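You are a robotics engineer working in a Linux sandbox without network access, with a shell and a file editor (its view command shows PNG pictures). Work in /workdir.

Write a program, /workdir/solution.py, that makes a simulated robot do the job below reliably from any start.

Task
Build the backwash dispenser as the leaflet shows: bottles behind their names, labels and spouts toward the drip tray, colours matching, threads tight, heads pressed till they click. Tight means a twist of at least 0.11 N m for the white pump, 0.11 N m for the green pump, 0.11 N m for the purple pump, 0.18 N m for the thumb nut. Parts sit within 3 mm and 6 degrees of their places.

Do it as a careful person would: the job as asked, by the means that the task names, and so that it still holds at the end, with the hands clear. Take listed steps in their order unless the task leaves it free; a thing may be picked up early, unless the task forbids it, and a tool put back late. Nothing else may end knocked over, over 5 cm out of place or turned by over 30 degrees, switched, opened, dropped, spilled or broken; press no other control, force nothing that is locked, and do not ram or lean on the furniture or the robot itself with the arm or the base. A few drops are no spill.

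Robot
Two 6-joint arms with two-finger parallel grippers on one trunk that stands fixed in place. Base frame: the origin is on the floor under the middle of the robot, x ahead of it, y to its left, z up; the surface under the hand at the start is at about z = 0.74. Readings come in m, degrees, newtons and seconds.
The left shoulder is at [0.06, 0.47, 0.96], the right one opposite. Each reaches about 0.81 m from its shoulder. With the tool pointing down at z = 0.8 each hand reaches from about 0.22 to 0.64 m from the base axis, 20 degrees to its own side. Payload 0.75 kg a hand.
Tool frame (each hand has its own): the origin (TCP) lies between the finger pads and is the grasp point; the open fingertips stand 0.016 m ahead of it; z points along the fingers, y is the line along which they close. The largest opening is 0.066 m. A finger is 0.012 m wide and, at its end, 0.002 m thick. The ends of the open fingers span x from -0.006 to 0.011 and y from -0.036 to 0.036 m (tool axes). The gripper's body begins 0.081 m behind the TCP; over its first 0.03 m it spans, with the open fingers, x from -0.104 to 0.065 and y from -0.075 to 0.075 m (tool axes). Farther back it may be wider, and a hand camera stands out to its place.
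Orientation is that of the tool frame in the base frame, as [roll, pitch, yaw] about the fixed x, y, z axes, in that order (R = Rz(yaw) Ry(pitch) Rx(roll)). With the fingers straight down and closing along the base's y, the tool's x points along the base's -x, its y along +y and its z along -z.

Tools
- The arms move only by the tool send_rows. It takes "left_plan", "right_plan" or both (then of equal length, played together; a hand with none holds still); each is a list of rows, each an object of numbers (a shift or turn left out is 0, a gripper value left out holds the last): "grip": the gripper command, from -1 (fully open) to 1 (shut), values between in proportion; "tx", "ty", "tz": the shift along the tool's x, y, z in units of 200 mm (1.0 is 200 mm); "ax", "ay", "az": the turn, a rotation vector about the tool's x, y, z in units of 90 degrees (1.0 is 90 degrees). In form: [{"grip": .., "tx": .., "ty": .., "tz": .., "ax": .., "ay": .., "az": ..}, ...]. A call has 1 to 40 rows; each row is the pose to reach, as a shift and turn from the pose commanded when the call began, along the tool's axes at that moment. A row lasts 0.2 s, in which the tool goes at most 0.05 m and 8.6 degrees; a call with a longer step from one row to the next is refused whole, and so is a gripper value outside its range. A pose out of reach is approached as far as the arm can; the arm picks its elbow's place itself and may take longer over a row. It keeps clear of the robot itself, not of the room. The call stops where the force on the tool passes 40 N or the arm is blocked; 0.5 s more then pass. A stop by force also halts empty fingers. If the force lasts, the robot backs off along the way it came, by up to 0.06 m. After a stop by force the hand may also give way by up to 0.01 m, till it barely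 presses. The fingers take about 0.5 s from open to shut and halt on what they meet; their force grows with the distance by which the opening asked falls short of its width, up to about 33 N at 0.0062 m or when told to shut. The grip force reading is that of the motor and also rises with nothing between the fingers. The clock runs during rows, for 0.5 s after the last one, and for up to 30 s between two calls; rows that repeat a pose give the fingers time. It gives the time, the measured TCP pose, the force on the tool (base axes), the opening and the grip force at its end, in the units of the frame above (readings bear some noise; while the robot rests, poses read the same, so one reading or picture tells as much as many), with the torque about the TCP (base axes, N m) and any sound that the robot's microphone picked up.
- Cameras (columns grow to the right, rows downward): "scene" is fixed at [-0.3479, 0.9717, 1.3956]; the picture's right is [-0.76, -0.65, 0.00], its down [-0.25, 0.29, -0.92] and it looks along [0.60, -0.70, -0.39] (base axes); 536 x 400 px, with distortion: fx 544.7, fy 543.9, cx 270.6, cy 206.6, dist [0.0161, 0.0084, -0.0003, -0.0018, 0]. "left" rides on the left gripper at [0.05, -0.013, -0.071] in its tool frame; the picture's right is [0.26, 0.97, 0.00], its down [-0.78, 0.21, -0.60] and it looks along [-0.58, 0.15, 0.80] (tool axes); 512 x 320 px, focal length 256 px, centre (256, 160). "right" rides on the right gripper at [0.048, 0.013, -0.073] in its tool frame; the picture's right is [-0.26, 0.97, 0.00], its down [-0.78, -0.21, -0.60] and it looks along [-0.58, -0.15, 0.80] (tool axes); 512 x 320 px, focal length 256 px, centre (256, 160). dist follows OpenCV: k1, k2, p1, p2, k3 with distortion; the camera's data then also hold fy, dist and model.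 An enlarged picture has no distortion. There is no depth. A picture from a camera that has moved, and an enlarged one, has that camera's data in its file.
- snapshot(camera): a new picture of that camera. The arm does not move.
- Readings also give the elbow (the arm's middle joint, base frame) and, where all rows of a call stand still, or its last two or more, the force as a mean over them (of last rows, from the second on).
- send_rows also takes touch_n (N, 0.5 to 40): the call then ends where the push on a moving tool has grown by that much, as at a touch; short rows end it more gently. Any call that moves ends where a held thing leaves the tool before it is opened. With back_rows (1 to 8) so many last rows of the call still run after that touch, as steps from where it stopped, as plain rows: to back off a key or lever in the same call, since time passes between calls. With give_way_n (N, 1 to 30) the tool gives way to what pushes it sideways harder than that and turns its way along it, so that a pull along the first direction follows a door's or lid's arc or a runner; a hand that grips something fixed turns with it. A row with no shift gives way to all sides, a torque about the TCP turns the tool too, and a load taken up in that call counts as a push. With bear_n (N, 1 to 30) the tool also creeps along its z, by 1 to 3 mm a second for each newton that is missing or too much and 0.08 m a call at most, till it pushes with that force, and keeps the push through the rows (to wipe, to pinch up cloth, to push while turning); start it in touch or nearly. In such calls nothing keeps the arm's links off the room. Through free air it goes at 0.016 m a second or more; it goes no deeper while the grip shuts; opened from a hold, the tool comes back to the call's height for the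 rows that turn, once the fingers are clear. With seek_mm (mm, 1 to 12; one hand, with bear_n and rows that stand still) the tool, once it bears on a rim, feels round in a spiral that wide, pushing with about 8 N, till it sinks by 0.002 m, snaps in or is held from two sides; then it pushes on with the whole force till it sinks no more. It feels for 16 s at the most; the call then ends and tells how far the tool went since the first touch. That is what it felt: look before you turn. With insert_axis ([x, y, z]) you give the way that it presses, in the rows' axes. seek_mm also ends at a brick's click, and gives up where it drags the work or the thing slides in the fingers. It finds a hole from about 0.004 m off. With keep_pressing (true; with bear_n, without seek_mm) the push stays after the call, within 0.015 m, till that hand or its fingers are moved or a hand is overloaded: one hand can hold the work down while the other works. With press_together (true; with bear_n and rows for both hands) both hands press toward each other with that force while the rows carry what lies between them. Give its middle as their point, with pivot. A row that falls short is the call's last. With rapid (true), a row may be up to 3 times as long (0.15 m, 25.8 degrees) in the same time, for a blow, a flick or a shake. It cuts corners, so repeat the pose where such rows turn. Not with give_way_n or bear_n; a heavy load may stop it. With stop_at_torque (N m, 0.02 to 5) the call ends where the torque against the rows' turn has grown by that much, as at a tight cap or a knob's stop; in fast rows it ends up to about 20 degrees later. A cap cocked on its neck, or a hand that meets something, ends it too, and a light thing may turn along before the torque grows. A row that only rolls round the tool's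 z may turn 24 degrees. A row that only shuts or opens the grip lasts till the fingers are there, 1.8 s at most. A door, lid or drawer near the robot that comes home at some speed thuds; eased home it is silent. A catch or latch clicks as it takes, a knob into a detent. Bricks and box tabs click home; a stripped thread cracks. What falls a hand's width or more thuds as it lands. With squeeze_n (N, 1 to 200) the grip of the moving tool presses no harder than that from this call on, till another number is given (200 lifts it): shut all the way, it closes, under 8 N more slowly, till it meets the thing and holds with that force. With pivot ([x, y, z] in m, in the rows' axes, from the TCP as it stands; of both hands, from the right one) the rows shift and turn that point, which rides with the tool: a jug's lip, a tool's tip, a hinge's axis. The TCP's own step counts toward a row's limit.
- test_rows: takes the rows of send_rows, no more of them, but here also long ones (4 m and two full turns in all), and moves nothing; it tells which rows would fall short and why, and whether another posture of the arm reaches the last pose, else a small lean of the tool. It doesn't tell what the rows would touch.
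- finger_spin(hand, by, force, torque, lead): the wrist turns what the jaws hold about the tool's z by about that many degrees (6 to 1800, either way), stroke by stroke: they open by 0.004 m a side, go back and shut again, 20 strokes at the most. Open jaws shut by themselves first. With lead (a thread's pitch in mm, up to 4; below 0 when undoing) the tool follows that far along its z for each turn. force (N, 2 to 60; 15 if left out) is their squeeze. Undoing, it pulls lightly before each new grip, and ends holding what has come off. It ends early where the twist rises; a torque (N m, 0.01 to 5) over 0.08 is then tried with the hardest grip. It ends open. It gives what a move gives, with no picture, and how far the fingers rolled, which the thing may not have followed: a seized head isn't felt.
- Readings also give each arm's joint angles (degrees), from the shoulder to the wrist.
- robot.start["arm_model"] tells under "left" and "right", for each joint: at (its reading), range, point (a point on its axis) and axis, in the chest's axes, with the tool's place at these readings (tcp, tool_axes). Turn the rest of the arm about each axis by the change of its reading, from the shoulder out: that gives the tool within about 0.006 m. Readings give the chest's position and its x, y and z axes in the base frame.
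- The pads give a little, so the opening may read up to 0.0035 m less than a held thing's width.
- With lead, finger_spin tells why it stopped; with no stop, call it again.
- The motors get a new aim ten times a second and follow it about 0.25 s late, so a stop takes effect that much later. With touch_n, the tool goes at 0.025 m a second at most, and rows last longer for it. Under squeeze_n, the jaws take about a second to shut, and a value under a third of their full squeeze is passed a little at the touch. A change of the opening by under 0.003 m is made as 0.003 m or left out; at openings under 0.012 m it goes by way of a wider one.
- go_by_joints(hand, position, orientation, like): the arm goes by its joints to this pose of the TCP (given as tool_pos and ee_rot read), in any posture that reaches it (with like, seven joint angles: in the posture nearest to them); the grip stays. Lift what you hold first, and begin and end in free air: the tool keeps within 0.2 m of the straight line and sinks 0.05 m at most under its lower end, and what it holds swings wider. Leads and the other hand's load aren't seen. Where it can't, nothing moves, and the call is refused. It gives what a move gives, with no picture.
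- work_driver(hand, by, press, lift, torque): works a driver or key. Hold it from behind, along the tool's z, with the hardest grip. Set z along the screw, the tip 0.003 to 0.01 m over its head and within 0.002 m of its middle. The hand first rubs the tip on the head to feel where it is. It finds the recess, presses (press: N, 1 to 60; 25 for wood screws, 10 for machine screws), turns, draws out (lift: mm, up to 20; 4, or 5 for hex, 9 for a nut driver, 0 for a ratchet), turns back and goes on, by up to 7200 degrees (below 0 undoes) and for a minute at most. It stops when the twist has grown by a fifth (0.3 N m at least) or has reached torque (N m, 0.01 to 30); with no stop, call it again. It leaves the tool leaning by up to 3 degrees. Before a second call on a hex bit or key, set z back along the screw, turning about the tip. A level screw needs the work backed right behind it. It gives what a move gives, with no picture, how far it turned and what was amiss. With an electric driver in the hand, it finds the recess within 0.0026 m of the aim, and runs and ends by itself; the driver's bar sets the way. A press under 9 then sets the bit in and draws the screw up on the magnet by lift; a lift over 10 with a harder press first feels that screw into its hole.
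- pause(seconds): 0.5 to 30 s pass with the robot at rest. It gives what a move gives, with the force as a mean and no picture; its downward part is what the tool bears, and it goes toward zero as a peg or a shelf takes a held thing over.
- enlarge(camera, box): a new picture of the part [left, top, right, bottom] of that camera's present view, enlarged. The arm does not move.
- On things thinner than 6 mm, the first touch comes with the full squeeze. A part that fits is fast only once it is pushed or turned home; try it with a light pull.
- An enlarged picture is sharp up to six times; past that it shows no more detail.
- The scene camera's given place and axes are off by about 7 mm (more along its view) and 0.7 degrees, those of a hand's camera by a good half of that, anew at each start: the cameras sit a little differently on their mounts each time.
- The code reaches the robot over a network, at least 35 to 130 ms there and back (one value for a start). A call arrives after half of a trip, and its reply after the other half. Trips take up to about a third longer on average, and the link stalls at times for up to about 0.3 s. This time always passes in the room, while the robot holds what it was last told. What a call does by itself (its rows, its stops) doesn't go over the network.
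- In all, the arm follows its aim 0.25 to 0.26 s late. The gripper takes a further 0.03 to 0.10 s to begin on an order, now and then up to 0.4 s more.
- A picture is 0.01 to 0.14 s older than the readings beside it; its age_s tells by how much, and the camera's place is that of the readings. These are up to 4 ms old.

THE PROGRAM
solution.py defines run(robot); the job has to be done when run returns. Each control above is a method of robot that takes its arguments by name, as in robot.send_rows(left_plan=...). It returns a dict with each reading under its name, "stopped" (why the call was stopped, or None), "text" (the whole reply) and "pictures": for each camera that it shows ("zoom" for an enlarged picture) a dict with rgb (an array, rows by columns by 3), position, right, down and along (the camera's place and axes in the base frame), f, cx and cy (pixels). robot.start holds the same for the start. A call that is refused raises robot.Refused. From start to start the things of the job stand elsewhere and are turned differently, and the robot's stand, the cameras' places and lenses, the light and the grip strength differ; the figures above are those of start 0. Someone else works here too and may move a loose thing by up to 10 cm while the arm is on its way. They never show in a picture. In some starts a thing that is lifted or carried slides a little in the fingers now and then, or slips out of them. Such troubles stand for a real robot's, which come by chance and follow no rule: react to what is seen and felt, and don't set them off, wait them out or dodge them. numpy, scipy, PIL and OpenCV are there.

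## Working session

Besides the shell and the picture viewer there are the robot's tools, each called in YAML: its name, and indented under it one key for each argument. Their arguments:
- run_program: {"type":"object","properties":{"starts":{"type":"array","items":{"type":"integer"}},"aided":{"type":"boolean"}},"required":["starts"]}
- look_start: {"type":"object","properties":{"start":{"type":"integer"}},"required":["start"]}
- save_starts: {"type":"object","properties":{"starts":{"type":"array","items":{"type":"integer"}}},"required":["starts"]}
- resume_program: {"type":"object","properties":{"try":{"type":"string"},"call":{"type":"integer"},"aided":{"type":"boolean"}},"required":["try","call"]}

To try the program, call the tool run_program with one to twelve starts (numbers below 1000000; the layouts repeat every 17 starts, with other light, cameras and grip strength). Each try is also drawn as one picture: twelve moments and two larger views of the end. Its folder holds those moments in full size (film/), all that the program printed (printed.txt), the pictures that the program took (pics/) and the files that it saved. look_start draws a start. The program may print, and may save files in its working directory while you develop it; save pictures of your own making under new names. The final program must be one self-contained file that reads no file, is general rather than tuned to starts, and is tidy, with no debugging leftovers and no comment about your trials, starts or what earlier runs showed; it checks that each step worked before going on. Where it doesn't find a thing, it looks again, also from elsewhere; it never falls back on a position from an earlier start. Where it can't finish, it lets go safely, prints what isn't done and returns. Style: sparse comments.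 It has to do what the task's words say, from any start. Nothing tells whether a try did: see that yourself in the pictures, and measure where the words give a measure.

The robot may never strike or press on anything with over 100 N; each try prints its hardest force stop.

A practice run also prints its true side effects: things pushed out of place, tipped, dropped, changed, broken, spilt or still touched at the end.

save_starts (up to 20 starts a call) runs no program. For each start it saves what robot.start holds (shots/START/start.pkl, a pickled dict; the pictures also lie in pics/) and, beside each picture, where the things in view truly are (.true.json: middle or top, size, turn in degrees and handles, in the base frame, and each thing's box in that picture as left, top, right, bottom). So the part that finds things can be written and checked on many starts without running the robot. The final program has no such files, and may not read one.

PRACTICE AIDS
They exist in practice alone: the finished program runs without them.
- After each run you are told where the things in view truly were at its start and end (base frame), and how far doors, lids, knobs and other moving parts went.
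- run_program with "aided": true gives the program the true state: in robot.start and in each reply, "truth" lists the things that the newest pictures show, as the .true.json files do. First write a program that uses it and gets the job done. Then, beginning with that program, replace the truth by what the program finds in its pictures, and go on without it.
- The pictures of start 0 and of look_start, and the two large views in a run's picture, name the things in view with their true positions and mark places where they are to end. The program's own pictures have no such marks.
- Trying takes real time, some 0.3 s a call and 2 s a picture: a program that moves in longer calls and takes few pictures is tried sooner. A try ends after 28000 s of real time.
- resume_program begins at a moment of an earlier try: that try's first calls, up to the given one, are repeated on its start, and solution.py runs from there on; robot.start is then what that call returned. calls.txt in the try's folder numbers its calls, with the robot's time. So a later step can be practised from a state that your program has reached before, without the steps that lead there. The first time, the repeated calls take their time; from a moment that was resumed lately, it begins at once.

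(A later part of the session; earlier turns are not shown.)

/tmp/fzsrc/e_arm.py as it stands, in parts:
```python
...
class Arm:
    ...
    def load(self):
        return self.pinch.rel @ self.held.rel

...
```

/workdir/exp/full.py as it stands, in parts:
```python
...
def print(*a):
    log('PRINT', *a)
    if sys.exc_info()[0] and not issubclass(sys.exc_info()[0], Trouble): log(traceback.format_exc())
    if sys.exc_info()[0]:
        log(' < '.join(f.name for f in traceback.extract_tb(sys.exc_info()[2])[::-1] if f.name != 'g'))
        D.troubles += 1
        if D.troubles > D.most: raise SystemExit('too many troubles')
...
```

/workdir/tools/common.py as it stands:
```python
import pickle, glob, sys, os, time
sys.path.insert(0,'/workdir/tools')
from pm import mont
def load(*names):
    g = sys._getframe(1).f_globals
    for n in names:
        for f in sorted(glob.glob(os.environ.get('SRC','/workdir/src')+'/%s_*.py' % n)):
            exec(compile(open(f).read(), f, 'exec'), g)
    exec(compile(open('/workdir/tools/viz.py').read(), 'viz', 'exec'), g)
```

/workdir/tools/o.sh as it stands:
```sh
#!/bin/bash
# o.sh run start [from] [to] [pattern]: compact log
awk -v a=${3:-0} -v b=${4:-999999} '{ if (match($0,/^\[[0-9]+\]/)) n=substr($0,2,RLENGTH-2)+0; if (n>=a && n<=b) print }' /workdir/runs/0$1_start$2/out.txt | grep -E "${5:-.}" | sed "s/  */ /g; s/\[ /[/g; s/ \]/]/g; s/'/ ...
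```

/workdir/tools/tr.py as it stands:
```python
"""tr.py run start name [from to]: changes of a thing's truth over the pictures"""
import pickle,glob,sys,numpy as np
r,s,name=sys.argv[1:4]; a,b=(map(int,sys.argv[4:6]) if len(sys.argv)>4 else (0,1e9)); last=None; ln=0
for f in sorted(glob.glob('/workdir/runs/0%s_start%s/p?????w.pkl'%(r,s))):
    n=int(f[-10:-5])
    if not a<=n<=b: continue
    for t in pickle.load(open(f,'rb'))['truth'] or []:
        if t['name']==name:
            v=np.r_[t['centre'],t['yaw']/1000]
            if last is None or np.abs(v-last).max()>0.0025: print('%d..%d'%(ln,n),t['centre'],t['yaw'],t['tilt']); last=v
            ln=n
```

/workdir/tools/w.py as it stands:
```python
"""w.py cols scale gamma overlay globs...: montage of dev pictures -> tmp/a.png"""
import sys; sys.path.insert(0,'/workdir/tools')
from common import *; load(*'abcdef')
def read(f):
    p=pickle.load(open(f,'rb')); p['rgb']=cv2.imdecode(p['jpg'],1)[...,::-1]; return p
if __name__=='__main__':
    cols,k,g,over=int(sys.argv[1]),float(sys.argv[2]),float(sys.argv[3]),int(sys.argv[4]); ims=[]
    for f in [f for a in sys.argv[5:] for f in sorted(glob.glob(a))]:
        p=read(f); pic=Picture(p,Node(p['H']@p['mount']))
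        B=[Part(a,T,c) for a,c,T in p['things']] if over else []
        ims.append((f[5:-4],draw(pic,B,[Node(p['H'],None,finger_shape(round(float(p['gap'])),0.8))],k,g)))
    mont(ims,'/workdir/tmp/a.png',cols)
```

run_program:
  starts: [136,137,138,139,140,141,142,143,144]
  aided: true

```text
start 136: the program ran to its end; ended at 2440 s after 1604 calls; force stops 0; side effects: none; picture: runs/036_start136/film.png
truly, at the start (base frame, m): shampoo refill bottle middle [0.527, 0.346, 0.802], turned -87.0 degrees; conditioner refill bottle middle [0.449, 0.448, 0.802], turned 71.0 degrees; toner refill bottle middle [0.583, 0.26, 0.802], turned -82.0 degrees; locking bar middle [0.669, 0.354, 0.758], turned -84.0 degrees; drip tray middle [0.426, -0.145, 0.749], turned -87.0 degrees; drip grid middle [0.395, 0.218, 0.755], turned -103.0 degrees; white pump middle [0.452, -0.434, 0.755], turned 64.0 degrees; white pump head middle [0.572, -0.353, 0.749], turned -44.0 degrees; green pump middle [0.472, -0.069, 0.759], turned 120.0 degrees; green pump head middle [0.665, -0.503, 0.749], turned -13.0 degrees; purple pump middle [0.394, -0.481, 0.755], turned 49.0 degrees; purple pump head middle [0.556, -0.277, 0.749], turned -96.0 degrees; thumb nut middle [0.386, -0.377, 0.748], turned -159.0 degrees; thumb nut middle [0.442, -0.318, 0.748], turned -112.0 degrees; pump holder middle [0.664, -0.303, 0.796], turned -87.0 degrees; dispenser stand middle [0.593, -0.007, 0.804], turned -87.0 degrees
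truly, at the end (base frame, m): shampoo refill bottle middle [0.576, 0.076, 0.814], turned -75.0 degrees; conditioner refill bottle middle [0.595, 0.009, 0.814], turned -76.0 degrees; toner refill bottle middle [0.614, -0.058, 0.814], turned -76.0 degrees; locking bar middle [0.595, 0.009, 0.852], turned -74.0 degrees; drip tray middle [0.536, -0.008, 0.761], turned -74.0 degrees; drip grid middle [0.536, -0.007, 0.771], turned -74.0 degrees; white pump middle [0.576, 0.076, 0.833], turned -155.0 degrees; white pump head middle [0.56, 0.072, 0.901], turned -75.0 degrees; green pump middle [0.595, 0.009, 0.833], turned -167.0 degrees; green pump head middle [0.579, 0.005, 0.901], turned -74.0 degrees; purple pump middle [0.614, -0.058, 0.833], turned -174.0 degrees; purple pump head middle [0.598, -0.063, 0.901], turned -75.0 degrees; thumb nut middle [0.56, 0.132, 0.864], turned -169.0 degrees; thumb nut middle [0.629, -0.114, 0.864], turned -136.0 degrees

start 137: the program ran to its end; ended at 2822 s after 1801 calls; force stops 0; side effects: none; picture: runs/036_start137/film.png
truly, at the start (base frame, m): shampoo refill bottle middle [0.517, 0.447, 0.802], turned -103.0 degrees; conditioner refill bottle middle [0.425, 0.418, 0.802], turned -135.0 degrees; toner refill bottle middle [0.468, 0.328, 0.802], turned -51.0 degrees; locking bar middle [0.606, 0.432, 0.758], turned -86.0 degrees; drip tray middle [0.444, -0.038, 0.749], turned -86.0 degrees; drip grid middle [0.394, 0.212, 0.755], turned -84.0 degrees; white pump middle [0.421, -0.258, 0.752], turned -41.0 degrees; white pump head middle [0.587, -0.234, 0.749], turned -75.0 degrees; green pump middle [0.442, 0.061, 0.761], turned -6.0 degrees; green pump head middle [0.568, -0.397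, 0.749], turned 81.0 degrees; purple pump middle [0.741, -0.227, 0.759], turned -81.0 degrees; purple pump head middle [0.596, -0.179, 0.749], turned -99.0 degrees; thumb nut middle [0.469, -0.178, 0.748], turned 158.0 degrees; thumb nut middle [0.47, -0.368, 0.748], turned -144.0 degrees; dispenser stand middle [0.588, 0.102, 0.804], turned -88.0 degrees
truly, at the end (base frame, m): shampoo refill bottle middle [0.577, 0.175, 0.814], turned -82.0 degrees; conditioner refill bottle middle [0.587, 0.106, 0.814], turned -81.0 degrees; toner refill bottle middle [0.596, 0.037, 0.814], turned -83.0 degrees; locking bar middle [0.586, 0.105, 0.852], turned -82.0 degrees; drip tray middle [0.526, 0.098, 0.761], turned -82.0 degrees; drip grid middle [0.527, 0.098, 0.771], turned -82.0 degrees; white pump middle [0.577, 0.175, 0.833], turned -165.0 degrees; white pump head middle [0.56, 0.173, 0.901], turned -82.0 degrees; green pump middle [0.587, 0.106, 0.833], turned 149.0 degrees; green pump head middle [0.571, 0.103, 0.901], turned -82.0 degrees; purple pump middle [0.596, 0.037, 0.833], turned -164.0 degrees; purple pump head middle [0.58, 0.034, 0.902], turned -81.0 degrees; thumb nut middle [0.568, 0.233, 0.864], turned 180.0 degrees; thumb nut middle [0.605, -0.021, 0.864], turned -78.0 degrees

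start 138: the program ran to its end; ended at 2456 s after 1559 calls; force stops 0; side effects: none; picture: runs/036_start138/film.png
truly, at the start (base frame, m): shampoo refill bottle middle [0.517, 0.334, 0.802], turned -85.0 degrees; conditioner refill bottle middle [0.525, 0.501, 0.802], turned -10.0 degrees; toner refill bottle middle [0.532, 0.232, 0.802], turned -130.0 degrees; locking bar middle [0.648, 0.342, 0.758], turned -93.0 degrees; drip tray middle [0.433, -0.097, 0.749], turned 82.0 degrees; drip grid middle [0.371, 0.336, 0.755], turned 88.0 degrees; white pump middle [0.41, -0.349, 0.752], turned 175.0 degrees; white pump head middle [0.497, -0.28, 0.749], turned -78.0 degrees; green pump middle [0.383, -0.25, 0.752], turned 148.0 degrees; green pump head middle [0.495, -0.416, 0.749], turned 27.0 degrees; purple pump middle [0.645, -0.273, 0.756], turned -93.0 degrees; purple pump head middle [0.533, -0.194, 0.749], turned 54.0 degrees; thumb nut middle [0.358, -0.361, 0.748], turned 86.0 degrees; thumb nut middle [0.345, -0.423, 0.748], turned 5.0 degrees; pump holder middle [0.613, -0.282, 0.796], turned -93.0 degrees; dispenser stand middle [0.574, 0.021, 0.804], turned -93.0 degrees
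truly, at the end (base frame, m): shampoo refill bottle middle [0.566, 0.104, 0.814], turned -81.0 degrees; conditioner refill bottle middle [0.578, 0.035, 0.814], turned -81.0 degrees; toner refill bottle middle [0.59, -0.034, 0.814], turned -81.0 degrees; locking bar middle [0.578, 0.035, 0.852], turned -80.0 degrees; drip tray middle [0.518, 0.025, 0.761], turned 100.0 degrees; drip grid middle [0.517, 0.025, 0.771], turned 100.0 degrees; white pump middle [0.566, 0.104, 0.833], turned 178.0 degrees; white pump head middle [0.55, 0.101, 0.901], turned -80.0 degrees; green pump middle [0.578, 0.035, 0.833], turned -162.0 degrees; green pump head middle [0.562, 0.032, 0.901], turned -80.0 degrees; purple pump middle [0.59, -0.034, 0.833], turned -171.0 degrees; purple pump head middle [0.574, -0.036, 0.902], turned -80.0 degrees; thumb nut middle [0.601, -0.091, 0.864], turned 176.0 degrees; thumb nut middle [0.555, 0.161, 0.864], turned 35.0 degrees

start 139: the program ran to its end; ended at 2204 s after 1507 calls; force stops 0; side effects: none; picture: runs/036_start139/film.png
truly, at the start (base frame, m): shampoo refill bottle middle [0.472, 0.312, 0.802], turned -81.0 degrees; conditioner refill bottle middle [0.392, 0.343, 0.802], turned 121.0 degrees; toner refill bottle middle [0.409, 0.141, 0.802], turned -81.0 degrees; locking bar middle [0.576, 0.283, 0.758], turned -97.0 degrees; drip tray middle [0.391, -0.148, 0.749], turned -92.0 degrees; drip grid middle [0.285, -0.088, 0.755], turned 85.0 degrees; white pump middle [0.601, -0.5, 0.752], turned 1.0 degrees; white pump head middle [0.342, -0.295, 0.749], turned -98.0 degrees; green pump middle [0.339, -0.456, 0.752], turned -64.0 degrees; green pump head middle [0.465, -0.398, 0.749],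 turned -89.0 degrees; purple pump middle [0.276, -0.436, 0.755], turned 69.0 degrees; purple pump head middle [0.459, -0.288, 0.749], turned 60.0 degrees; thumb nut middle [0.269, -0.384, 0.748], turned -100.0 degrees; thumb nut middle [0.528, -0.492, 0.748], turned 112.0 degrees; dispenser stand middle [0.529, -0.031, 0.804], turned -93.0 degrees; pump holder middle [0.57, -0.333, 0.796], turned -93.0 degrees
truly, at the end (base frame, m): shampoo refill bottle middle [0.569, 0.037, 0.814], turned -94.0 degrees; conditioner refill bottle middle [0.565, -0.032, 0.814], turned -93.0 degrees; toner refill bottle middle [0.562, -0.102, 0.814], turned -94.0 degrees; locking bar middle [0.565, -0.031, 0.852], turned -93.0 degrees; drip tray middle [0.505, -0.03, 0.761], turned -93.0 degrees; drip grid middle [0.506, -0.03, 0.771], turned 87.0 degrees; white pump middle [0.569, 0.037, 0.833], turned -163.0 degrees; white pump head middle [0.552, 0.038, 0.901], turned -94.0 degrees; green pump middle [0.565, -0.032, 0.833], turned -125.0 degrees; green pump head middle [0.548, -0.031, 0.901], turned -93.0 degrees; purple pump middle [0.562, -0.102, 0.833], turned -174.0 degrees; purple pump head middle [0.545, -0.101, 0.901], turned -93.0 degrees; thumb nut middle [0.559, -0.16, 0.864], turned 169.0 degrees; thumb nut middle [0.572, 0.095, 0.864], turned 83.0 degrees; pump holder middle [0.57, -0.333, 0.796], turned -93.0 degrees

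start 140: the program ran to its end; ended at 2152 s after 1452 calls; force stops 0; side effects: none; picture: runs/036_start140/film.png
truly, at the start (base frame, m): shampoo refill bottle middle [0.488, 0.295, 0.802], turned -72.0 degrees; conditioner refill bottle middle [0.532, 0.426, 0.802], turned -13.0 degrees; toner refill bottle middle [0.492, 0.195, 0.802], turned -66.0 degrees; locking bar middle [0.621, 0.284, 0.758], turned -110.0 degrees; drip tray middle [0.356, -0.161, 0.749], turned -101.0 degrees; drip grid middle [0.384, 0.208, 0.755], turned -103.0 degrees; white pump middle [0.338, -0.335, 0.755], turned -57.0 degrees; white pump head middle [0.452, -0.354, 0.749], turned -101.0 degrees; green pump middle [0.613, -0.471, 0.752], turned 11.0 degrees; green pump head middle [0.428, -0.425, 0.749], turned -120.0 degrees; purple pump middle [0.648, -0.263, 0.755], turned -31.0 degrees; purple pump head middle [0.445, -0.246, 0.749], turned -105.0 degrees; thumb nut middle [0.685, -0.387, 0.748], turned -142.0 degrees; thumb nut middle [0.355, -0.508, 0.748], turned 88.0 degrees; pump holder middle [0.546, -0.321, 0.796], turned -101.0 degrees; dispenser stand middle [0.53, -0.026, 0.804], turned -96.0 degrees
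truly, at the end (base frame, m): shampoo refill bottle middle [0.574, 0.04, 0.814], turned -97.0 degrees; conditioner refill bottle middle [0.566, -0.029, 0.814], turned -97.0 degrees; toner refill bottle middle [0.558, -0.099, 0.814], turned -98.0 degrees; locking bar middle [0.566, -0.028, 0.852], turned -96.0 degrees; drip tray middle [0.506, -0.022, 0.761], turned -96.0 degrees; drip grid middle [0.505, -0.023, 0.771], turned -96.0 degrees; white pump middle [0.574, 0.04, 0.833], turned -168.0 degrees; white pump head middle [0.557, 0.042, 0.901], turned -97.0 degrees; green pump middle [0.566, -0.029, 0.833], turned -87.0 degrees; green pump head middle [0.549, -0.027, 0.901], turned -95.0 degrees; purple pump middle [0.558, -0.099, 0.833], turned 50.0 degrees; purple pump head middle [0.542, -0.097, 0.901], turned -95.0 degrees; thumb nut middle [0.552, -0.156, 0.864], turned -169.0 degrees; thumb nut middle [0.58, 0.098, 0.864], turned 60.0 degrees; pump holder middle [0.542, -0.323, 0.796], turned -103.0 degrees

start 141: the program ran to its end; ended at 2106 s after 1425 calls; force stops 0; side effects: none; picture: runs/036_start141/film.png
truly, at the start (base frame, m): shampoo refill bottle middle [0.489, 0.361, 0.802], turned -104.0 degrees; conditioner refill bottle middle [0.412, 0.49, 0.802], turned -46.0 degrees; toner refill bottle middle [0.504, 0.281, 0.802], turned -77.0 degrees; locking bar middle [0.627, 0.368, 0.758], turned -90.0 degrees; drip tray middle [0.339, -0.11, 0.749], turned -80.0 degrees; drip grid middle [0.346, 0.184, 0.755], turned -99.0 degrees; white pump middle [0.656, -0.515, 0.755], turned -65.0 degrees; white pump head middle [0.414, -0.29, 0.749], turned -56.0 degrees; green pump middle [0.645, 0.09, 0.755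], turned 112.0 degrees; green pump head middle [0.485, -0.429, 0.749], turned 4.0 degrees; purple pump middle [0.408, -0.001, 0.755], turned 93.0 degrees; purple pump head middle [0.553, -0.152, 0.749], turned -85.0 degrees; thumb nut middle [0.42, -0.209, 0.748], turned -56.0 degrees; thumb nut middle [0.364, -0.398, 0.748], turned 87.0 degrees; dispenser stand middle [0.537, 0.038, 0.804], turned -88.0 degrees; pump holder middle [0.627, -0.303, 0.796], turned -83.0 degrees
truly, at the end (base frame, m): shampoo refill bottle middle [0.547, 0.111, 0.814], turned -86.0 degrees; conditioner refill bottle middle [0.553, 0.041, 0.814], turned -86.0 degrees; toner refill bottle middle [0.558, -0.029, 0.814], turned -87.0 degrees; locking bar middle [0.553, 0.042, 0.852], turned -85.0 degrees; drip tray middle [0.492, 0.036, 0.761], turned -86.0 degrees; drip grid middle [0.492, 0.037, 0.771], turned -86.0 degrees; white pump middle [0.547, 0.111, 0.833], turned 163.0 degrees; white pump head middle [0.53, 0.11, 0.901], turned -86.0 degrees; green pump middle [0.553, 0.041, 0.833], turned 115.0 degrees; green pump head middle [0.536, 0.04, 0.901], turned -86.0 degrees; purple pump middle [0.558, -0.029, 0.833], turned -168.0 degrees; purple pump head middle [0.541, -0.03, 0.901], turned -85.0 degrees; thumb nut middle [0.542, 0.169, 0.864], turned -67.0 degrees; thumb nut middle [0.562, -0.086, 0.864], turned 135.0 degrees

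start 142: the program ran to its end; ended at 1690 s after 1053 calls; force stops 0; side effects: none; picture: runs/036_start142/film.png
truly, at the start (base frame, m): shampoo refill bottle middle [0.397, 0.31, 0.802], turned -16.0 degrees; conditioner refill bottle middle [0.382, 0.476, 0.802], turned -67.0 degrees; toner refill bottle middle [0.386, 0.165, 0.802], turned -58.0 degrees; locking bar middle [0.523, 0.305, 0.758], turned -93.0 degrees; drip tray middle [0.302, -0.173, 0.749], turned -93.0 degrees; drip grid middle [0.277, 0.076, 0.755], turned 101.0 degrees; white pump middle [0.704, -0.206, 0.752], turned 103.0 degrees; white pump head middle [0.412, -0.359, 0.749], turned -86.0 degrees; green pump middle [0.533, -0.29, 0.759], turned 87.0 degrees; green pump head middle [0.409, -0.41, 0.749], turned -90.0 degrees; purple pump middle [0.331, -0.396, 0.755], turned 116.0 degrees; purple pump head middle [0.386, -0.288, 0.749], turned -25.0 degrees; thumb nut middle [0.284, -0.423, 0.748], turned 30.0 degrees; thumb nut middle [0.368, -0.081, 0.748], turned 38.0 degrees; dispenser stand middle [0.484, -0.035, 0.804], turned -89.0 degrees; pump holder middle [0.497, -0.334, 0.796], turned -89.0 degrees
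truly, at the end (base frame, m): shampoo refill bottle middle [0.518, 0.034, 0.814], turned -88.0 degrees; conditioner refill bottle middle [0.52, -0.035, 0.814], turned -89.0 degrees; toner refill bottle middle [0.522, -0.105, 0.814], turned -89.0 degrees; locking bar middle [0.52, -0.035, 0.852], turned -88.0 degrees; drip tray middle [0.459, -0.037, 0.761], turned -88.0 degrees; drip grid middle [0.458, -0.037, 0.771], turned 92.0 degrees; white pump middle [0.704, -0.206, 0.752], turned 103.0 degrees; white pump head middle [0.412, -0.359, 0.749], turned -86.0 degrees; green pump middle [0.533, -0.29, 0.759], turned 87.0 degrees; green pump head middle [0.409, -0.41, 0.749], turned -90.0 degrees; purple pump middle [0.356, -0.386, 0.752], turned 70.0 degrees; purple pump head middle [0.386, -0.288, 0.749], turned -25.0 degrees; thumb nut middle [0.524, -0.163, 0.864], turned -76.0 degrees; thumb nut middle [0.517, 0.093, 0.864], turned 14.0 degrees; dispenser stand middle [0.484, -0.036, 0.804], turned -88.0 degrees; pump holder middle [0.497, -0.334, 0.796], turned -89.0 degrees
SystemExit: too many troubles

start 143: the program ran to its end; ended at 2556 s after 1660 calls; force stops 0; side effects: none; picture: runs/036_start143/film.png
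truly, at the start (base frame, m): shampoo refill bottle middle [0.472, 0.359, 0.802], turned -94.0 degrees; conditioner refill bottle middle [0.458, 0.473, 0.802], turned 22.0 degrees; toner refill bottle middle [0.5, 0.222, 0.802], turned 165.0 degrees; locking bar middle [0.594, 0.351, 0.758], turned -91.0 degrees; drip tray middle [0.351, -0.156, 0.749], turned -72.0 degrees; drip grid middle [0.358, 0.304, 0.755], turned -101.0 degrees; white pump middle [0.292, -0.336, 0.755], turned 98.0 degrees; white pump head middle [0.372, -0.308, 0.749], turned -72.0 degrees; green pump middle [0.294, -0.016, 0.751], turned -40.0 degrees; green pump head middle [0.406, -0.491, 0.749], turned 61.0 degrees; purple pump middle [0.695, -0.298, 0.752], turned -53.0 degrees; purple pump head middle [0.473, -0.268, 0.749], turned -26.0 degrees; thumb nut middle [0.375, -0.017, 0.748], turned 152.0 degrees; thumb nut middle [0.446, -0.412, 0.748], turned -159.0 degrees; dispenser stand middle [0.532, 0.004, 0.804], turned -91.0 degrees; bar rest middle [0.594, 0.351, 0.747], turned -91.0 degrees
truly, at the end (base frame, m): shampoo refill bottle middle [0.527, 0.081, 0.814], turned -88.0 degrees; conditioner refill bottle middle [0.532, 0.011, 0.814], turned -87.0 degrees; toner refill bottle middle [0.537, -0.059, 0.814], turned -87.0 degrees; locking bar middle [0.531, 0.011, 0.852], turned -86.0 degrees; drip tray middle [0.471, 0.007, 0.761], turned -86.0 degrees; drip grid middle [0.472, 0.006, 0.771], turned 94.0 degrees; white pump middle [0.527, 0.081, 0.833], turned -150.0 degrees; white pump head middle [0.51, 0.08, 0.901], turned -86.0 degrees; green pump middle [0.532, 0.011, 0.833], turned -106.0 degrees; green pump head middle [0.515, 0.01, 0.901], turned -86.0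 degrees; purple pump middle [0.537, -0.059, 0.833], turned 53.0 degrees; purple pump head middle [0.52, -0.06, 0.901], turned -86.0 degrees; thumb nut middle [0.54, -0.117, 0.864], turned 144.0 degrees; thumb nut middle [0.523, 0.139, 0.864], turned -149.0 degrees; pump holder middle [0.595, -0.314, 0.796], turned -90.0 degrees

start 144: the program ran to its end; ended at 2596 s after 1695 calls; force stops 0; side effects: none; picture: runs/036_start144/film.png
truly, at the start (base frame, m): shampoo refill bottle middle [0.452, 0.376, 0.802], turned -66.0 degrees; conditioner refill bottle middle [0.42, 0.538, 0.802], turned 76.0 degrees; toner refill bottle middle [0.447, 0.287, 0.802], turned -64.0 degrees; locking bar middle [0.539, 0.395, 0.758], turned -78.0 degrees; drip tray middle [0.405, -0.057, 0.749], turned -61.0 degrees; drip grid middle [0.325, 0.384, 0.755], turned -65.0 degrees; white pump middle [0.422, -0.133, 0.762], turned -151.0 degrees; white pump head middle [0.553, -0.261, 0.749], turned -81.0 degrees; green pump middle [0.497, -0.377, 0.752], turned 157.0 degrees; green pump head middle [0.507, -0.325, 0.749], turned -83.0 degrees; purple pump middle [0.679, -0.058, 0.752], turned 52.0 degrees; purple pump head middle [0.464, -0.201, 0.749], turned -82.0 degrees; thumb nut middle [0.381, -0.293, 0.748], turned -72.0 degrees; thumb nut middle [0.437, -0.267, 0.748], turned 29.0 degrees; pump holder middle [0.634, -0.215, 0.796], turned -84.0 degrees; dispenser stand middle [0.545, 0.077, 0.804], turned -84.0 degrees
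truly, at the end (base frame, m): shampoo refill bottle middle [0.572, 0.15, 0.814], turned -85.0 degrees; conditioner refill bottle middle [0.579, 0.08, 0.814], turned -85.0 degrees; toner refill bottle middle [0.586, 0.01, 0.814], turned -85.0 degrees; locking bar middle [0.58, 0.079, 0.852], turned -84.0 degrees; drip tray middle [0.518, 0.074, 0.761], turned -84.0 degrees; drip grid middle [0.518, 0.075, 0.771], turned 96.0 degrees; white pump middle [0.572, 0.15, 0.833], turned -177.0 degrees; white pump head middle [0.555, 0.148, 0.901], turned -84.0 degrees; green pump middle [0.579, 0.08, 0.833], turned 176.0 degrees; green pump head middle [0.562, 0.079, 0.901], turned -86.0 degrees; purple pump middle [0.586, 0.01, 0.833], turned -135.0 degrees; purple pump head middle [0.57, 0.008, 0.901], turned -83.0 degrees; thumb nut middle [0.592, -0.048, 0.864], turned -39.0 degrees; thumb nut middle [0.566, 0.207, 0.864], turned 14.0 degrees; bar rest middle [0.539, 0.395, 0.747], turned -78.0 degrees
```

```bash
cd /workdir; for s in 136 137 138 139 140 141 142 143 144; do echo "== $s"; W=170 tools/o.sh 36 $s 0 9999 "PRINT| < |Error|end:|left the tool|thud|force" | head -24; done
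```

```text
== 136
[1604] end: real 2532 s, cpu 179 s, clock 2439.9
== 137
[1147] PRINT Trouble: the holder does not go where it should.
[1147] drag < shift_holder < uncover < fetch < bring < install < attempt
[1717] PRINT Trouble: the purple head is off its place.
[1717] review < attempt
[1801] end: real 2729 s, cpu 207 s, clock 2821.5
== 138
[1559] end: real 2452 s, cpu 204 s, clock 2456.3
== 139
[217] PRINT Trouble: the grid does not sit right.
[217] install < attempt
[1507] end: real 2275 s, cpu 205 s, clock 2204.2
== 140
[1452] end: real 2210 s, cpu 178 s, clock 2151.5
== 141
[1323] PRINT Trouble: the white head does not sit right.
[1323] install < attempt
[1425] end: real 2158 s, cpu 159 s, clock 2106.2
== 142
[493] * send_rows stopped in row 10 (right hand): the held thing left the tool; the commanded pose is now th None
[493] PRINT Trouble: the nut slipped out.
[493] send < follow < slide < lift < fetch < bring < install < attempt
[849] PRINT Trouble: the nut is tight but not down.
[849] screw < attempt
[879] PRINT Trouble: the nut is tight but not down.
[879] screw < attempt
[907] PRINT Trouble: the nut is tight but not down.
[907] screw < attempt
[936] PRINT Trouble: the nut is tight but not down.
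[936] screw < attempt
[970] PRINT Trouble: the nut is tight but not down.
[970] screw < attempt
[1003] PRINT Trouble: the nut is tight but not down.
[1003] screw < attempt
[1053] PRINT Trouble: the nut is tight but not down.
[1053] screw < attempt
[1053] end: real 1793 s, cpu 129 s, clock None
== 143
[565] * send_rows stopped in row 2 (left hand): the held thing left the tool; the commanded pose is now the None
[565] PRINT Trouble: the bar slipped out.
[565] send < follow < edge < edge < sink < sink < enter < install < attempt
[1660] end: real 2644 s, cpu 194 s, clock 2555.7
== 144
[1141] * send_rows stopped in row 10 (right hand): the held thing left the tool; the commanded pose is now th None
[1141] PRINT Trouble: the purple pump slipped out.
[1141] send < follow < slide < lift < fetch < bring < install < attempt
[1695] end: real 2622 s, cpu 175 s, clock 2596.2
```

```bash
cd /workdir && W=200 tools/o.sh 36 142 486 560 | cut -c1-200; W=200 tools/o.sh 36 142 835 880 | cut -c1-200 | grep -v "find_hand\|settle"; python tools/tr.py 36 142 'thumb nut' 480 560 | head
```

```text
[488] track (True, nut, 0.88 15, [0.87 0.64 -0.05] mm [-0. -0. 0.] deg, [0.19 0. -3.33] mm [-0.01 0.01 -0.] deg)
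[490] track (True, nut, 0.93 16, [0.53 0.43 -0.] mm [-0. -0. 0.] deg, [0.02 0. -0.27] mm [-0.01 0. -0.] deg)
[492] take (True, nut, gap 26.3 of 27.0, [0.13 0.01 0.36] mm [-0.07 0.15 -0.26] deg)
[493] * send_rows stopped in row 10 (right hand): the held thing left the tool; the commanded pose is now th None
[493] PRINT Trouble: the nut slipped out.
[493] send < follow < slide < lift < fetch < bring < install < attempt
[498] discover (right, 498, [nut])
[500] discover (right, 500, [nut])
[502] discover (right, 502, [nut])
[504] discover (right, 504, [nut])
[506] discover (right, 506, [nut])
[508] discover (right, 508, [nut])
[511] discover (right, 510, [nut])
[513] discover (right, 513, [nut])
[515] discover (right, 515, [nut])
[517] discover (right, 517, [nut])
[519] discover (right, 519, [nut])
[521] discover (right, 521, [nut])
[523] discover (right, 523, [nut])
[525] discover (right, 525, [nut])
[527] discover (right, 527, [nut])
[529] discover (right, 529, [nut])
[531] discover (right, 531, [nut])
[534] discover (left, 534, [nut])
[536] discover (left, 536, [nut])
[538] discover (left, 538, [nut])
[544] discover (right, 541, [])
[544] recheck (False, purple pump, False, [351.2 -413.6 756.9] yaw -108.0 tilt 82.2)
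[547] recheck (True, purple head, False, [396.6 -272.2 740.] yaw 65.5 tilt 0.0)
[550] recheck (True, green pump, False, [536.2 -316.6 765.8] yaw -95.9 tilt 75.5)
[553] recheck (True, green head, False, [430.9 -409.9 740.] yaw 0.8 tilt 0.0)
[556] recheck (True, white pump, False, [713. -232.5 756.1] yaw -77.8 tilt 80.5)
[559] recheck (True, white head, False, [432.9 -357.5 740.] yaw 4.5 tilt 0.0)
[835] stroke -25 None False tz 0.29 went -24 [35.9 -128.5 111.9] 26.599999999999998
[840] stroke -25 None False tz 0.27 went -24 [35.9 -128.5 111.6] 26.599999999999998
[846] find_stand (left, 0.93, [0.39 1.94 0.7] mm [0.11 -0.35 0.05] deg, [488.2 -35.1 740.] yaw 1.7 tilt 0.0)
[849] sight [-0.19 -0.14 -3.77 -2.49 -0.55 -50.97] sc 0.89 F [5.7 2.5 1.1] err [0.6 0.3 -3.5] tilt 180
[849] PRINT Trouble: the nut is tight but not down.
[849] screw < attempt
[849] wrench (nut, right, lean 0, np.int64(150), ([33., 49., 48., 1., 85., -44.]), array([32., 48., 50., 1., 84., 106.]))
[859] * send_rows stopped in row 4 (right hand): the torque grew by the amount asked; the commanded pose is None
[859] stroke -150 0.08 True tz -0.09 went -10 [35.8 -128.2 111.5] 26.599999999999998
[864] stroke -25 None False tz 0.29 went -24 [35.9 -128.3 111.3] 26.599999999999998
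[870] stroke -25 None False tz 0.28 went -24 [35.9 -128.3 111.3] 26.599999999999998
[876] find_stand (left, 0.93, [0.05 1.83 0.58] mm [0.08 -0.32 0.13] deg, [488.2 -35.1 740.] yaw 1.7 tilt 0.0)
[879] sight [-0.2 -0.32 -3.76 -3.69 -0.18 -50.97] sc 0.87 F [2.7 1.5 -1.4] err [0.7 0.3 -3.5] tilt 180
[879] PRINT Trouble: the nut is tight but not down.
[879] screw < attempt
[879] wrench (nut, right, lean 0, np.int64(150), ([33., 49., 48., 1., 85., -44.]), array([32., 48., 50., 1., 84., 105.]))
0..483 [0.284, -0.423, 0.748] 30.0 0
483..483 [0.516, 0.094, 0.87] -5.0 0
483..484 [0.284, -0.423, 0.748] 30.0 0
484..484 [0.516, 0.094, 0.87] -5.0 0
484..488 [0.284, -0.423, 0.748] 30.0 0
488..488 [0.516, 0.094, 0.87] -5.0 0
488..490 [0.284, -0.423, 0.748] 30.0 0
490..490 [0.516, 0.094, 0.87] -5.0 0
490..498 [0.314, -0.363, 0.748] -90.0 180
498..498 [0.516, 0.094, 0.87] -5.0 0
```

```bash
cd /workdir && W=200 tools/o.sh 36 142 560 660 | cut -c1-200 | grep -v "settle"; d=runs/036_start142; ls $d/p005[4-9]* | tr '\n' ' ' | sed 's/runs.036_start142.//g'; grep -n "def nut_shape" -A16 src/c_models.py;  grep -n "def head_shape" -A22 src/c_models.py
```

```text
[561] discover (right, 561, [])
[564] recheck (True, nut, False, [318.1 -363.9 754.7] yaw 0.0 tilt 179.5)
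[564] plan ==== nut right cost 17.6 relay grasp [-0. -2.5 -2.3] yaw -90.0 tilt 30.0 lean 30/48 q [39. 28. 125. -29. 53. 154.] [51. 40. 108. 107. 32. 44.]
[566] track (True, nut, 0.89 23, [0.85 -1.36 -1.77] mm [0.17 0.68 -0.] deg, [-0.01 -0. 0.28] mm [0. -0. 0.] deg)
[568] track (True, nut, 0.90 23, [0.12 0.42 0.31] mm [0.55 -0.45 -0.] deg, [0.01 0. -0.13] mm [-0. 0. -0.] deg)
[570] take (True, nut, gap 26.3 of 27.0, [0.59 -0.02 -0.44] mm [-0.1 -0.3 0.14] deg)
[572] measure (0.88 17, [0.1 -0.19 0.55] mm [-0.1 0.46 0.13] deg, sd, [0.6 0.32 0.97] mm [1.65 1.74 1.87] deg, gap 26.3, ([0. , 0. , -2.5]))
[574] measure (0.93 17, [1.47 -0.12 3.31] mm [-0.17 -0.27 0.16] deg, sd, [0.74 0.32 1.06] mm [1.63 2.31 1.87] deg, gap 26.3, ([-1.5, -3.1, 0.3]))
[582] recheck (True, nut, True, [298.5 9.2 749.2] yaw -0.0 tilt 81.9)
[582] plan ==== nut right cost 2.7 relay grasp [0. 7.5 18.] yaw -90.0 tilt 150.0 lean 52/30 q [52. 41. 110. 119. 35. -147.] [63. 47. 82. -26. 72. -43.]
[584] track (True, nut, 0.74 16, [0.03 3.29 -1.19] mm [4.33 1.71 0.02] deg, [-0.03 -0.02 1.16] mm [0. 0. 0.] deg)
[586] track (True, nut, 0.84 16, [-0.4 0.7 0.41] mm [4.03 2.52 -0.04] deg, [0. -0.02 0.38] mm [0. 0.01 0.] deg)
[588] take (True, nut, gap 26.3 of 27.0, [-0.42 0.04 0.52] mm [0.29 -0.44 -0.07] deg)
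[590] measure (0.88 12, [-0.71 -0.19 0.03] mm [-0.2 1.73 -0.13] deg, sd, [0.72 0.33 1.01] mm [1.87 2.61 1.96] deg, gap 26.3, ([2.3, 2.6, -3.8]))
[592] measure (0.91 12, [0.32 -0.19 -0.39] mm [-0.42 -0.42 -0.26] deg, sd, [0.71 0.31 1.] mm [1.86 2.68 1.95] deg, gap 26.3, ([3. , 5. , -3.2]))
[600] recheck (True, nut, False, [340.8 -123.6 740.] yaw 31.5 tilt 0.0)
[600] plan ==== nut right cost 0.6 direct grasp [0.8 -0.7 21.6] yaw 140.0 tilt 165.0 lean 15/15 q [57. 34. 103. -21. 41. 84.] [37. 39. 67. -11. 66. 51.]
[602] track (True, nut, 0.80 17, [-0.73 1.4 -0.04] mm [0. -0. -0.] deg, [-0.13 -0.01 -2.69] mm [0. -0.01 -0.] deg)
[604] track (True, nut, 0.81 17, [0.18 0.08 -0.01] mm [-0. -0. 0.] deg, [-0.04 -0. -1.17] mm [-0. 0. 0.] deg)
[606] take (True, nut, gap 26.6 of 27.0, [-1.26 -0.05 -0.35] mm [-0.12 -0. 0.33] deg)
[608] measure (0.75 12, [-0.56 0.02 0.38] mm [0.32 -0.62 -0.1] deg, sd, [0.93 0.36 1.06] mm [1.7 2.19 1.98] deg, gap 26.6, ([-0.4, -0.2, -3.5]))
[610] measure (0.76 15, [-5.71 0.06 -3.12] mm [-0.39 41.24 0.23] deg, sd, [1.38 0.54 0.47] mm [1.55 1.28 1.97] deg, gap 26.6, ([-5.5, -4. , -0.4]))
[612] measure (0.71 16, [0.33 0.04 -0.07] mm [-0.23 -0.48 0.03] deg, sd, [1.74 0.69 0.46] mm [1.4 1.36 1.96] deg, gap 26.6, ([3.6, 3.9, -1.2]))
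[614] find_stand (left, 0.94, [0.12 2.31 0.28] mm [0.27 -0.11 0.26] deg, [488.2 -35.1 740.] yaw 1.7 tilt 0.0)
[617] measure (0.80 19, [1.62 -0.26 6.22] mm [0.76 -37.35 -0.01] deg, sd, [0.88 0.53 0.39] mm [1.62 1.47 1.98] deg, gap 26.6, ([3.7, 5.7, -1.3]))
[617] sight [7.09 -4.06 36.2 -26.02 -30.41 0.2] sc 0.83 F [3.7 5.7 -1.3] err [2.8 -1.3 -2.5] tilt 140
[622] measure (0.70 30, [-0.17 0.01 0.22] mm [0.06 -0.82 -0.02] deg, sd, [0.34 0.28 0.26] mm [1.25 1.4 1.95] deg, gap 26.6, ([-4.4, -3.3, -0.8]))
[622] sight [0.39 -1.77 21.2 -0.72 -1.06 -0.37] sc 0.74 F [-4.4 -3.3 -0.8] err [-0.4 -0.3 -4.6] tilt 179
[636] sink False [0.6 -0.8 6.3 -0.3 1.2 -4.3] [-5. -3.4 0.9]
[643] sink False [1.3 -0.9 1.1 0.9 -0.2 4.4] [3.8 2.5 3.3]
[646] measure (0.78 33, [0.55 -0.11 -0.26] mm [-0.2 0.48 0.08] deg, sd, [0.28 0.28 0.31] mm [1.25 1.54 1.95] deg, gap 26.6, ([3.8, 2.5, 3.3]))
[646] sight [0.07 -0.58 1.41 1.24 -0.23 4.3] sc 0.76 F [3.8 2.5 3.3] err [1.1 -0.6 -4.3] tilt 180
[647] stroke -75 None False tz 0.09 went -75 [36.3 -128.5 117.4] 26.3
[654] sight [-0.15 0.27 2.43 -1.17 -0.65 -70.96] sc 0.82 F [1.4 0.8 -2.6] err [0.5 0.5 -3.3] tilt 180
[654] STEP install (nut,) True ([0.523, -0.162, 0.87], [0.862, 0.879], -117.0, 180) clock 870.6 real 739
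[654] checkpoint 654
[654] wrench (nut, left, lean 25, np.int64(140), ([-48., 51., 45., 25., 79., -78.]), array([-32., 51., 46., -25., 79., 86.]))
[657] find_hand ([-0.7 -1.49 0.07] mm [0.07 -0. -0.1] deg, nut 0.93/17 bottle 0.89/8 bar 0.86/12)
[659] find_hand ([0.02 -0.16 0.04] mm [-0.01 0.01 0.01] deg, nut 0.94/18 bottle 0.90/11 bar 0.90/13)
p00541w.pkl p00542z.pkl p00543z.pkl p00544z.pkl p00546w.pkl p00547z.pkl p00549w.pkl p00550z.pkl p00552w.pkl p00553z.pkl p00555w.pkl p00556z.pkl p00558w.pkl p00559z.pkl p00561w.pkl p00563w.pkl p00564z.pkl p00566w.pkl p00568w.pkl p00572w.pkl p00574w.pkl p00581w.pkl p00582z.pkl p00584w.pkl p00586w.pkl p00590w.pkl p00592w.pkl p00599w.pkl 77:def nut_shape(s):
78-    s.paint(BRASS, pm(6), pm(6), 11)
79-    s.drum(4.6, 16.5, 13.7)
80-    s.drum(0, 4.6, 8, outline=0)
81-    s.ring(17, 13.7, up=1, radius=1.5)
82-    s.ring(4.6, 13.7, up=-1, weight=0.7)
83-    s.ring(17, 3.1, weight=2)
84-    s.ring(0, 3.1, weight=2)
85-    s.ring(0, 8, up=-1)
86-
87-
88-def head_shape(s):
89-    s.paint(OWN, pm(5), pm(5), 12)
90-    s.paint(OWN, (-20, -26, -32, -37), 0, 15)
91-    s.drum(14, 19, 12.8)
92-    s.drum(0, 14, 10.9)
93-    s.ring(19, 12.8, up=1, radius=1.4)
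88:def head_shape(s):
89-    s.paint(OWN, pm(5), pm(5), 12)
90-    s.paint(OWN, (-20, -26, -32, -37), 0, 15)
91-    s.drum(14, 19, 12.8)
92-    s.drum(0, 14, 10.9)
93-    s.ring(19, 12.8, up=1, radius=1.4)
94-    s.ring(14, 12.8, up=-1, weight=0.4)
95-    s.ring(0, 10.9, up=-1)
96-    s.rod((-12.5, 0, 15.1), (-39, 0, 15.1), 3.05)
97-    s.rod((-39, 0, 15.1), (-44.5, 0, 11.5), 3.05)
98-
99-
100-def pump_shape(s):
101-    s.paint(OWN, pm(7), pm(7), 11)
102-    s.paint(WHITE, 0, 0, (-15, -25, -55, -80))
103-    s.drum(0, 19, 16.7)
104-    s.ring(19.4, 16.7, up=1, radius=1.1)
105-    s.ring(0, 16.7, up=-1)
106-    s.drum(19.4, 29.3, 6.8)
107-    s.ring(29.3, 6.8, up=1)
108-    s.drum(29.3, 39.7, 4.1)
109-    s.ring(40.1, 4.1, up=1, radius=0.7)
110-    s.drum(-24, 0, 7.55)
```

```bash
cd /workdir && d=runs/036_start142; python tools/w.py 3 1 0.8 1 $d/p00498w.pkl $d/p00564z.pkl $d/p00574w.pkl $d/p00582z.pkl $d/p00584w.pkl $d/p00586w.pkl $d/p00592w.pkl $d/p00600z.pkl $d/p00622z.pkl; python - <<'E'
import pickle
for n in (563,572,574,581,584,590,592,599):
    p=pickle.load(open('/workdir/runs/036_start142/p%05dw.pkl'%n,'rb'))
    print(n,[(t['centre'],t['yaw'],t['tilt']) for t in p['truth'] if 'thumb nut' == t['name'] and t['centre'][2]<.86])
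E
```

```text
563 [([0.314, -0.363, 0.748], -90.0, 180)]
572 [([0.313, -0.365, 0.799], -90.0, 180)]
574 [([0.301, -0.004, 0.785], -87.0, 106)]
581 [([0.296, -0.005, 0.754], 1.0, 90)]
584 [([0.296, -0.005, 0.754], 1.0, 90)]
590 [([0.295, -0.004, 0.804], 4.0, 89)]
592 [([0.336, -0.121, 0.792], -28.0, 176)]
599 [([0.337, -0.123, 0.748], -29.0, 180)]
```

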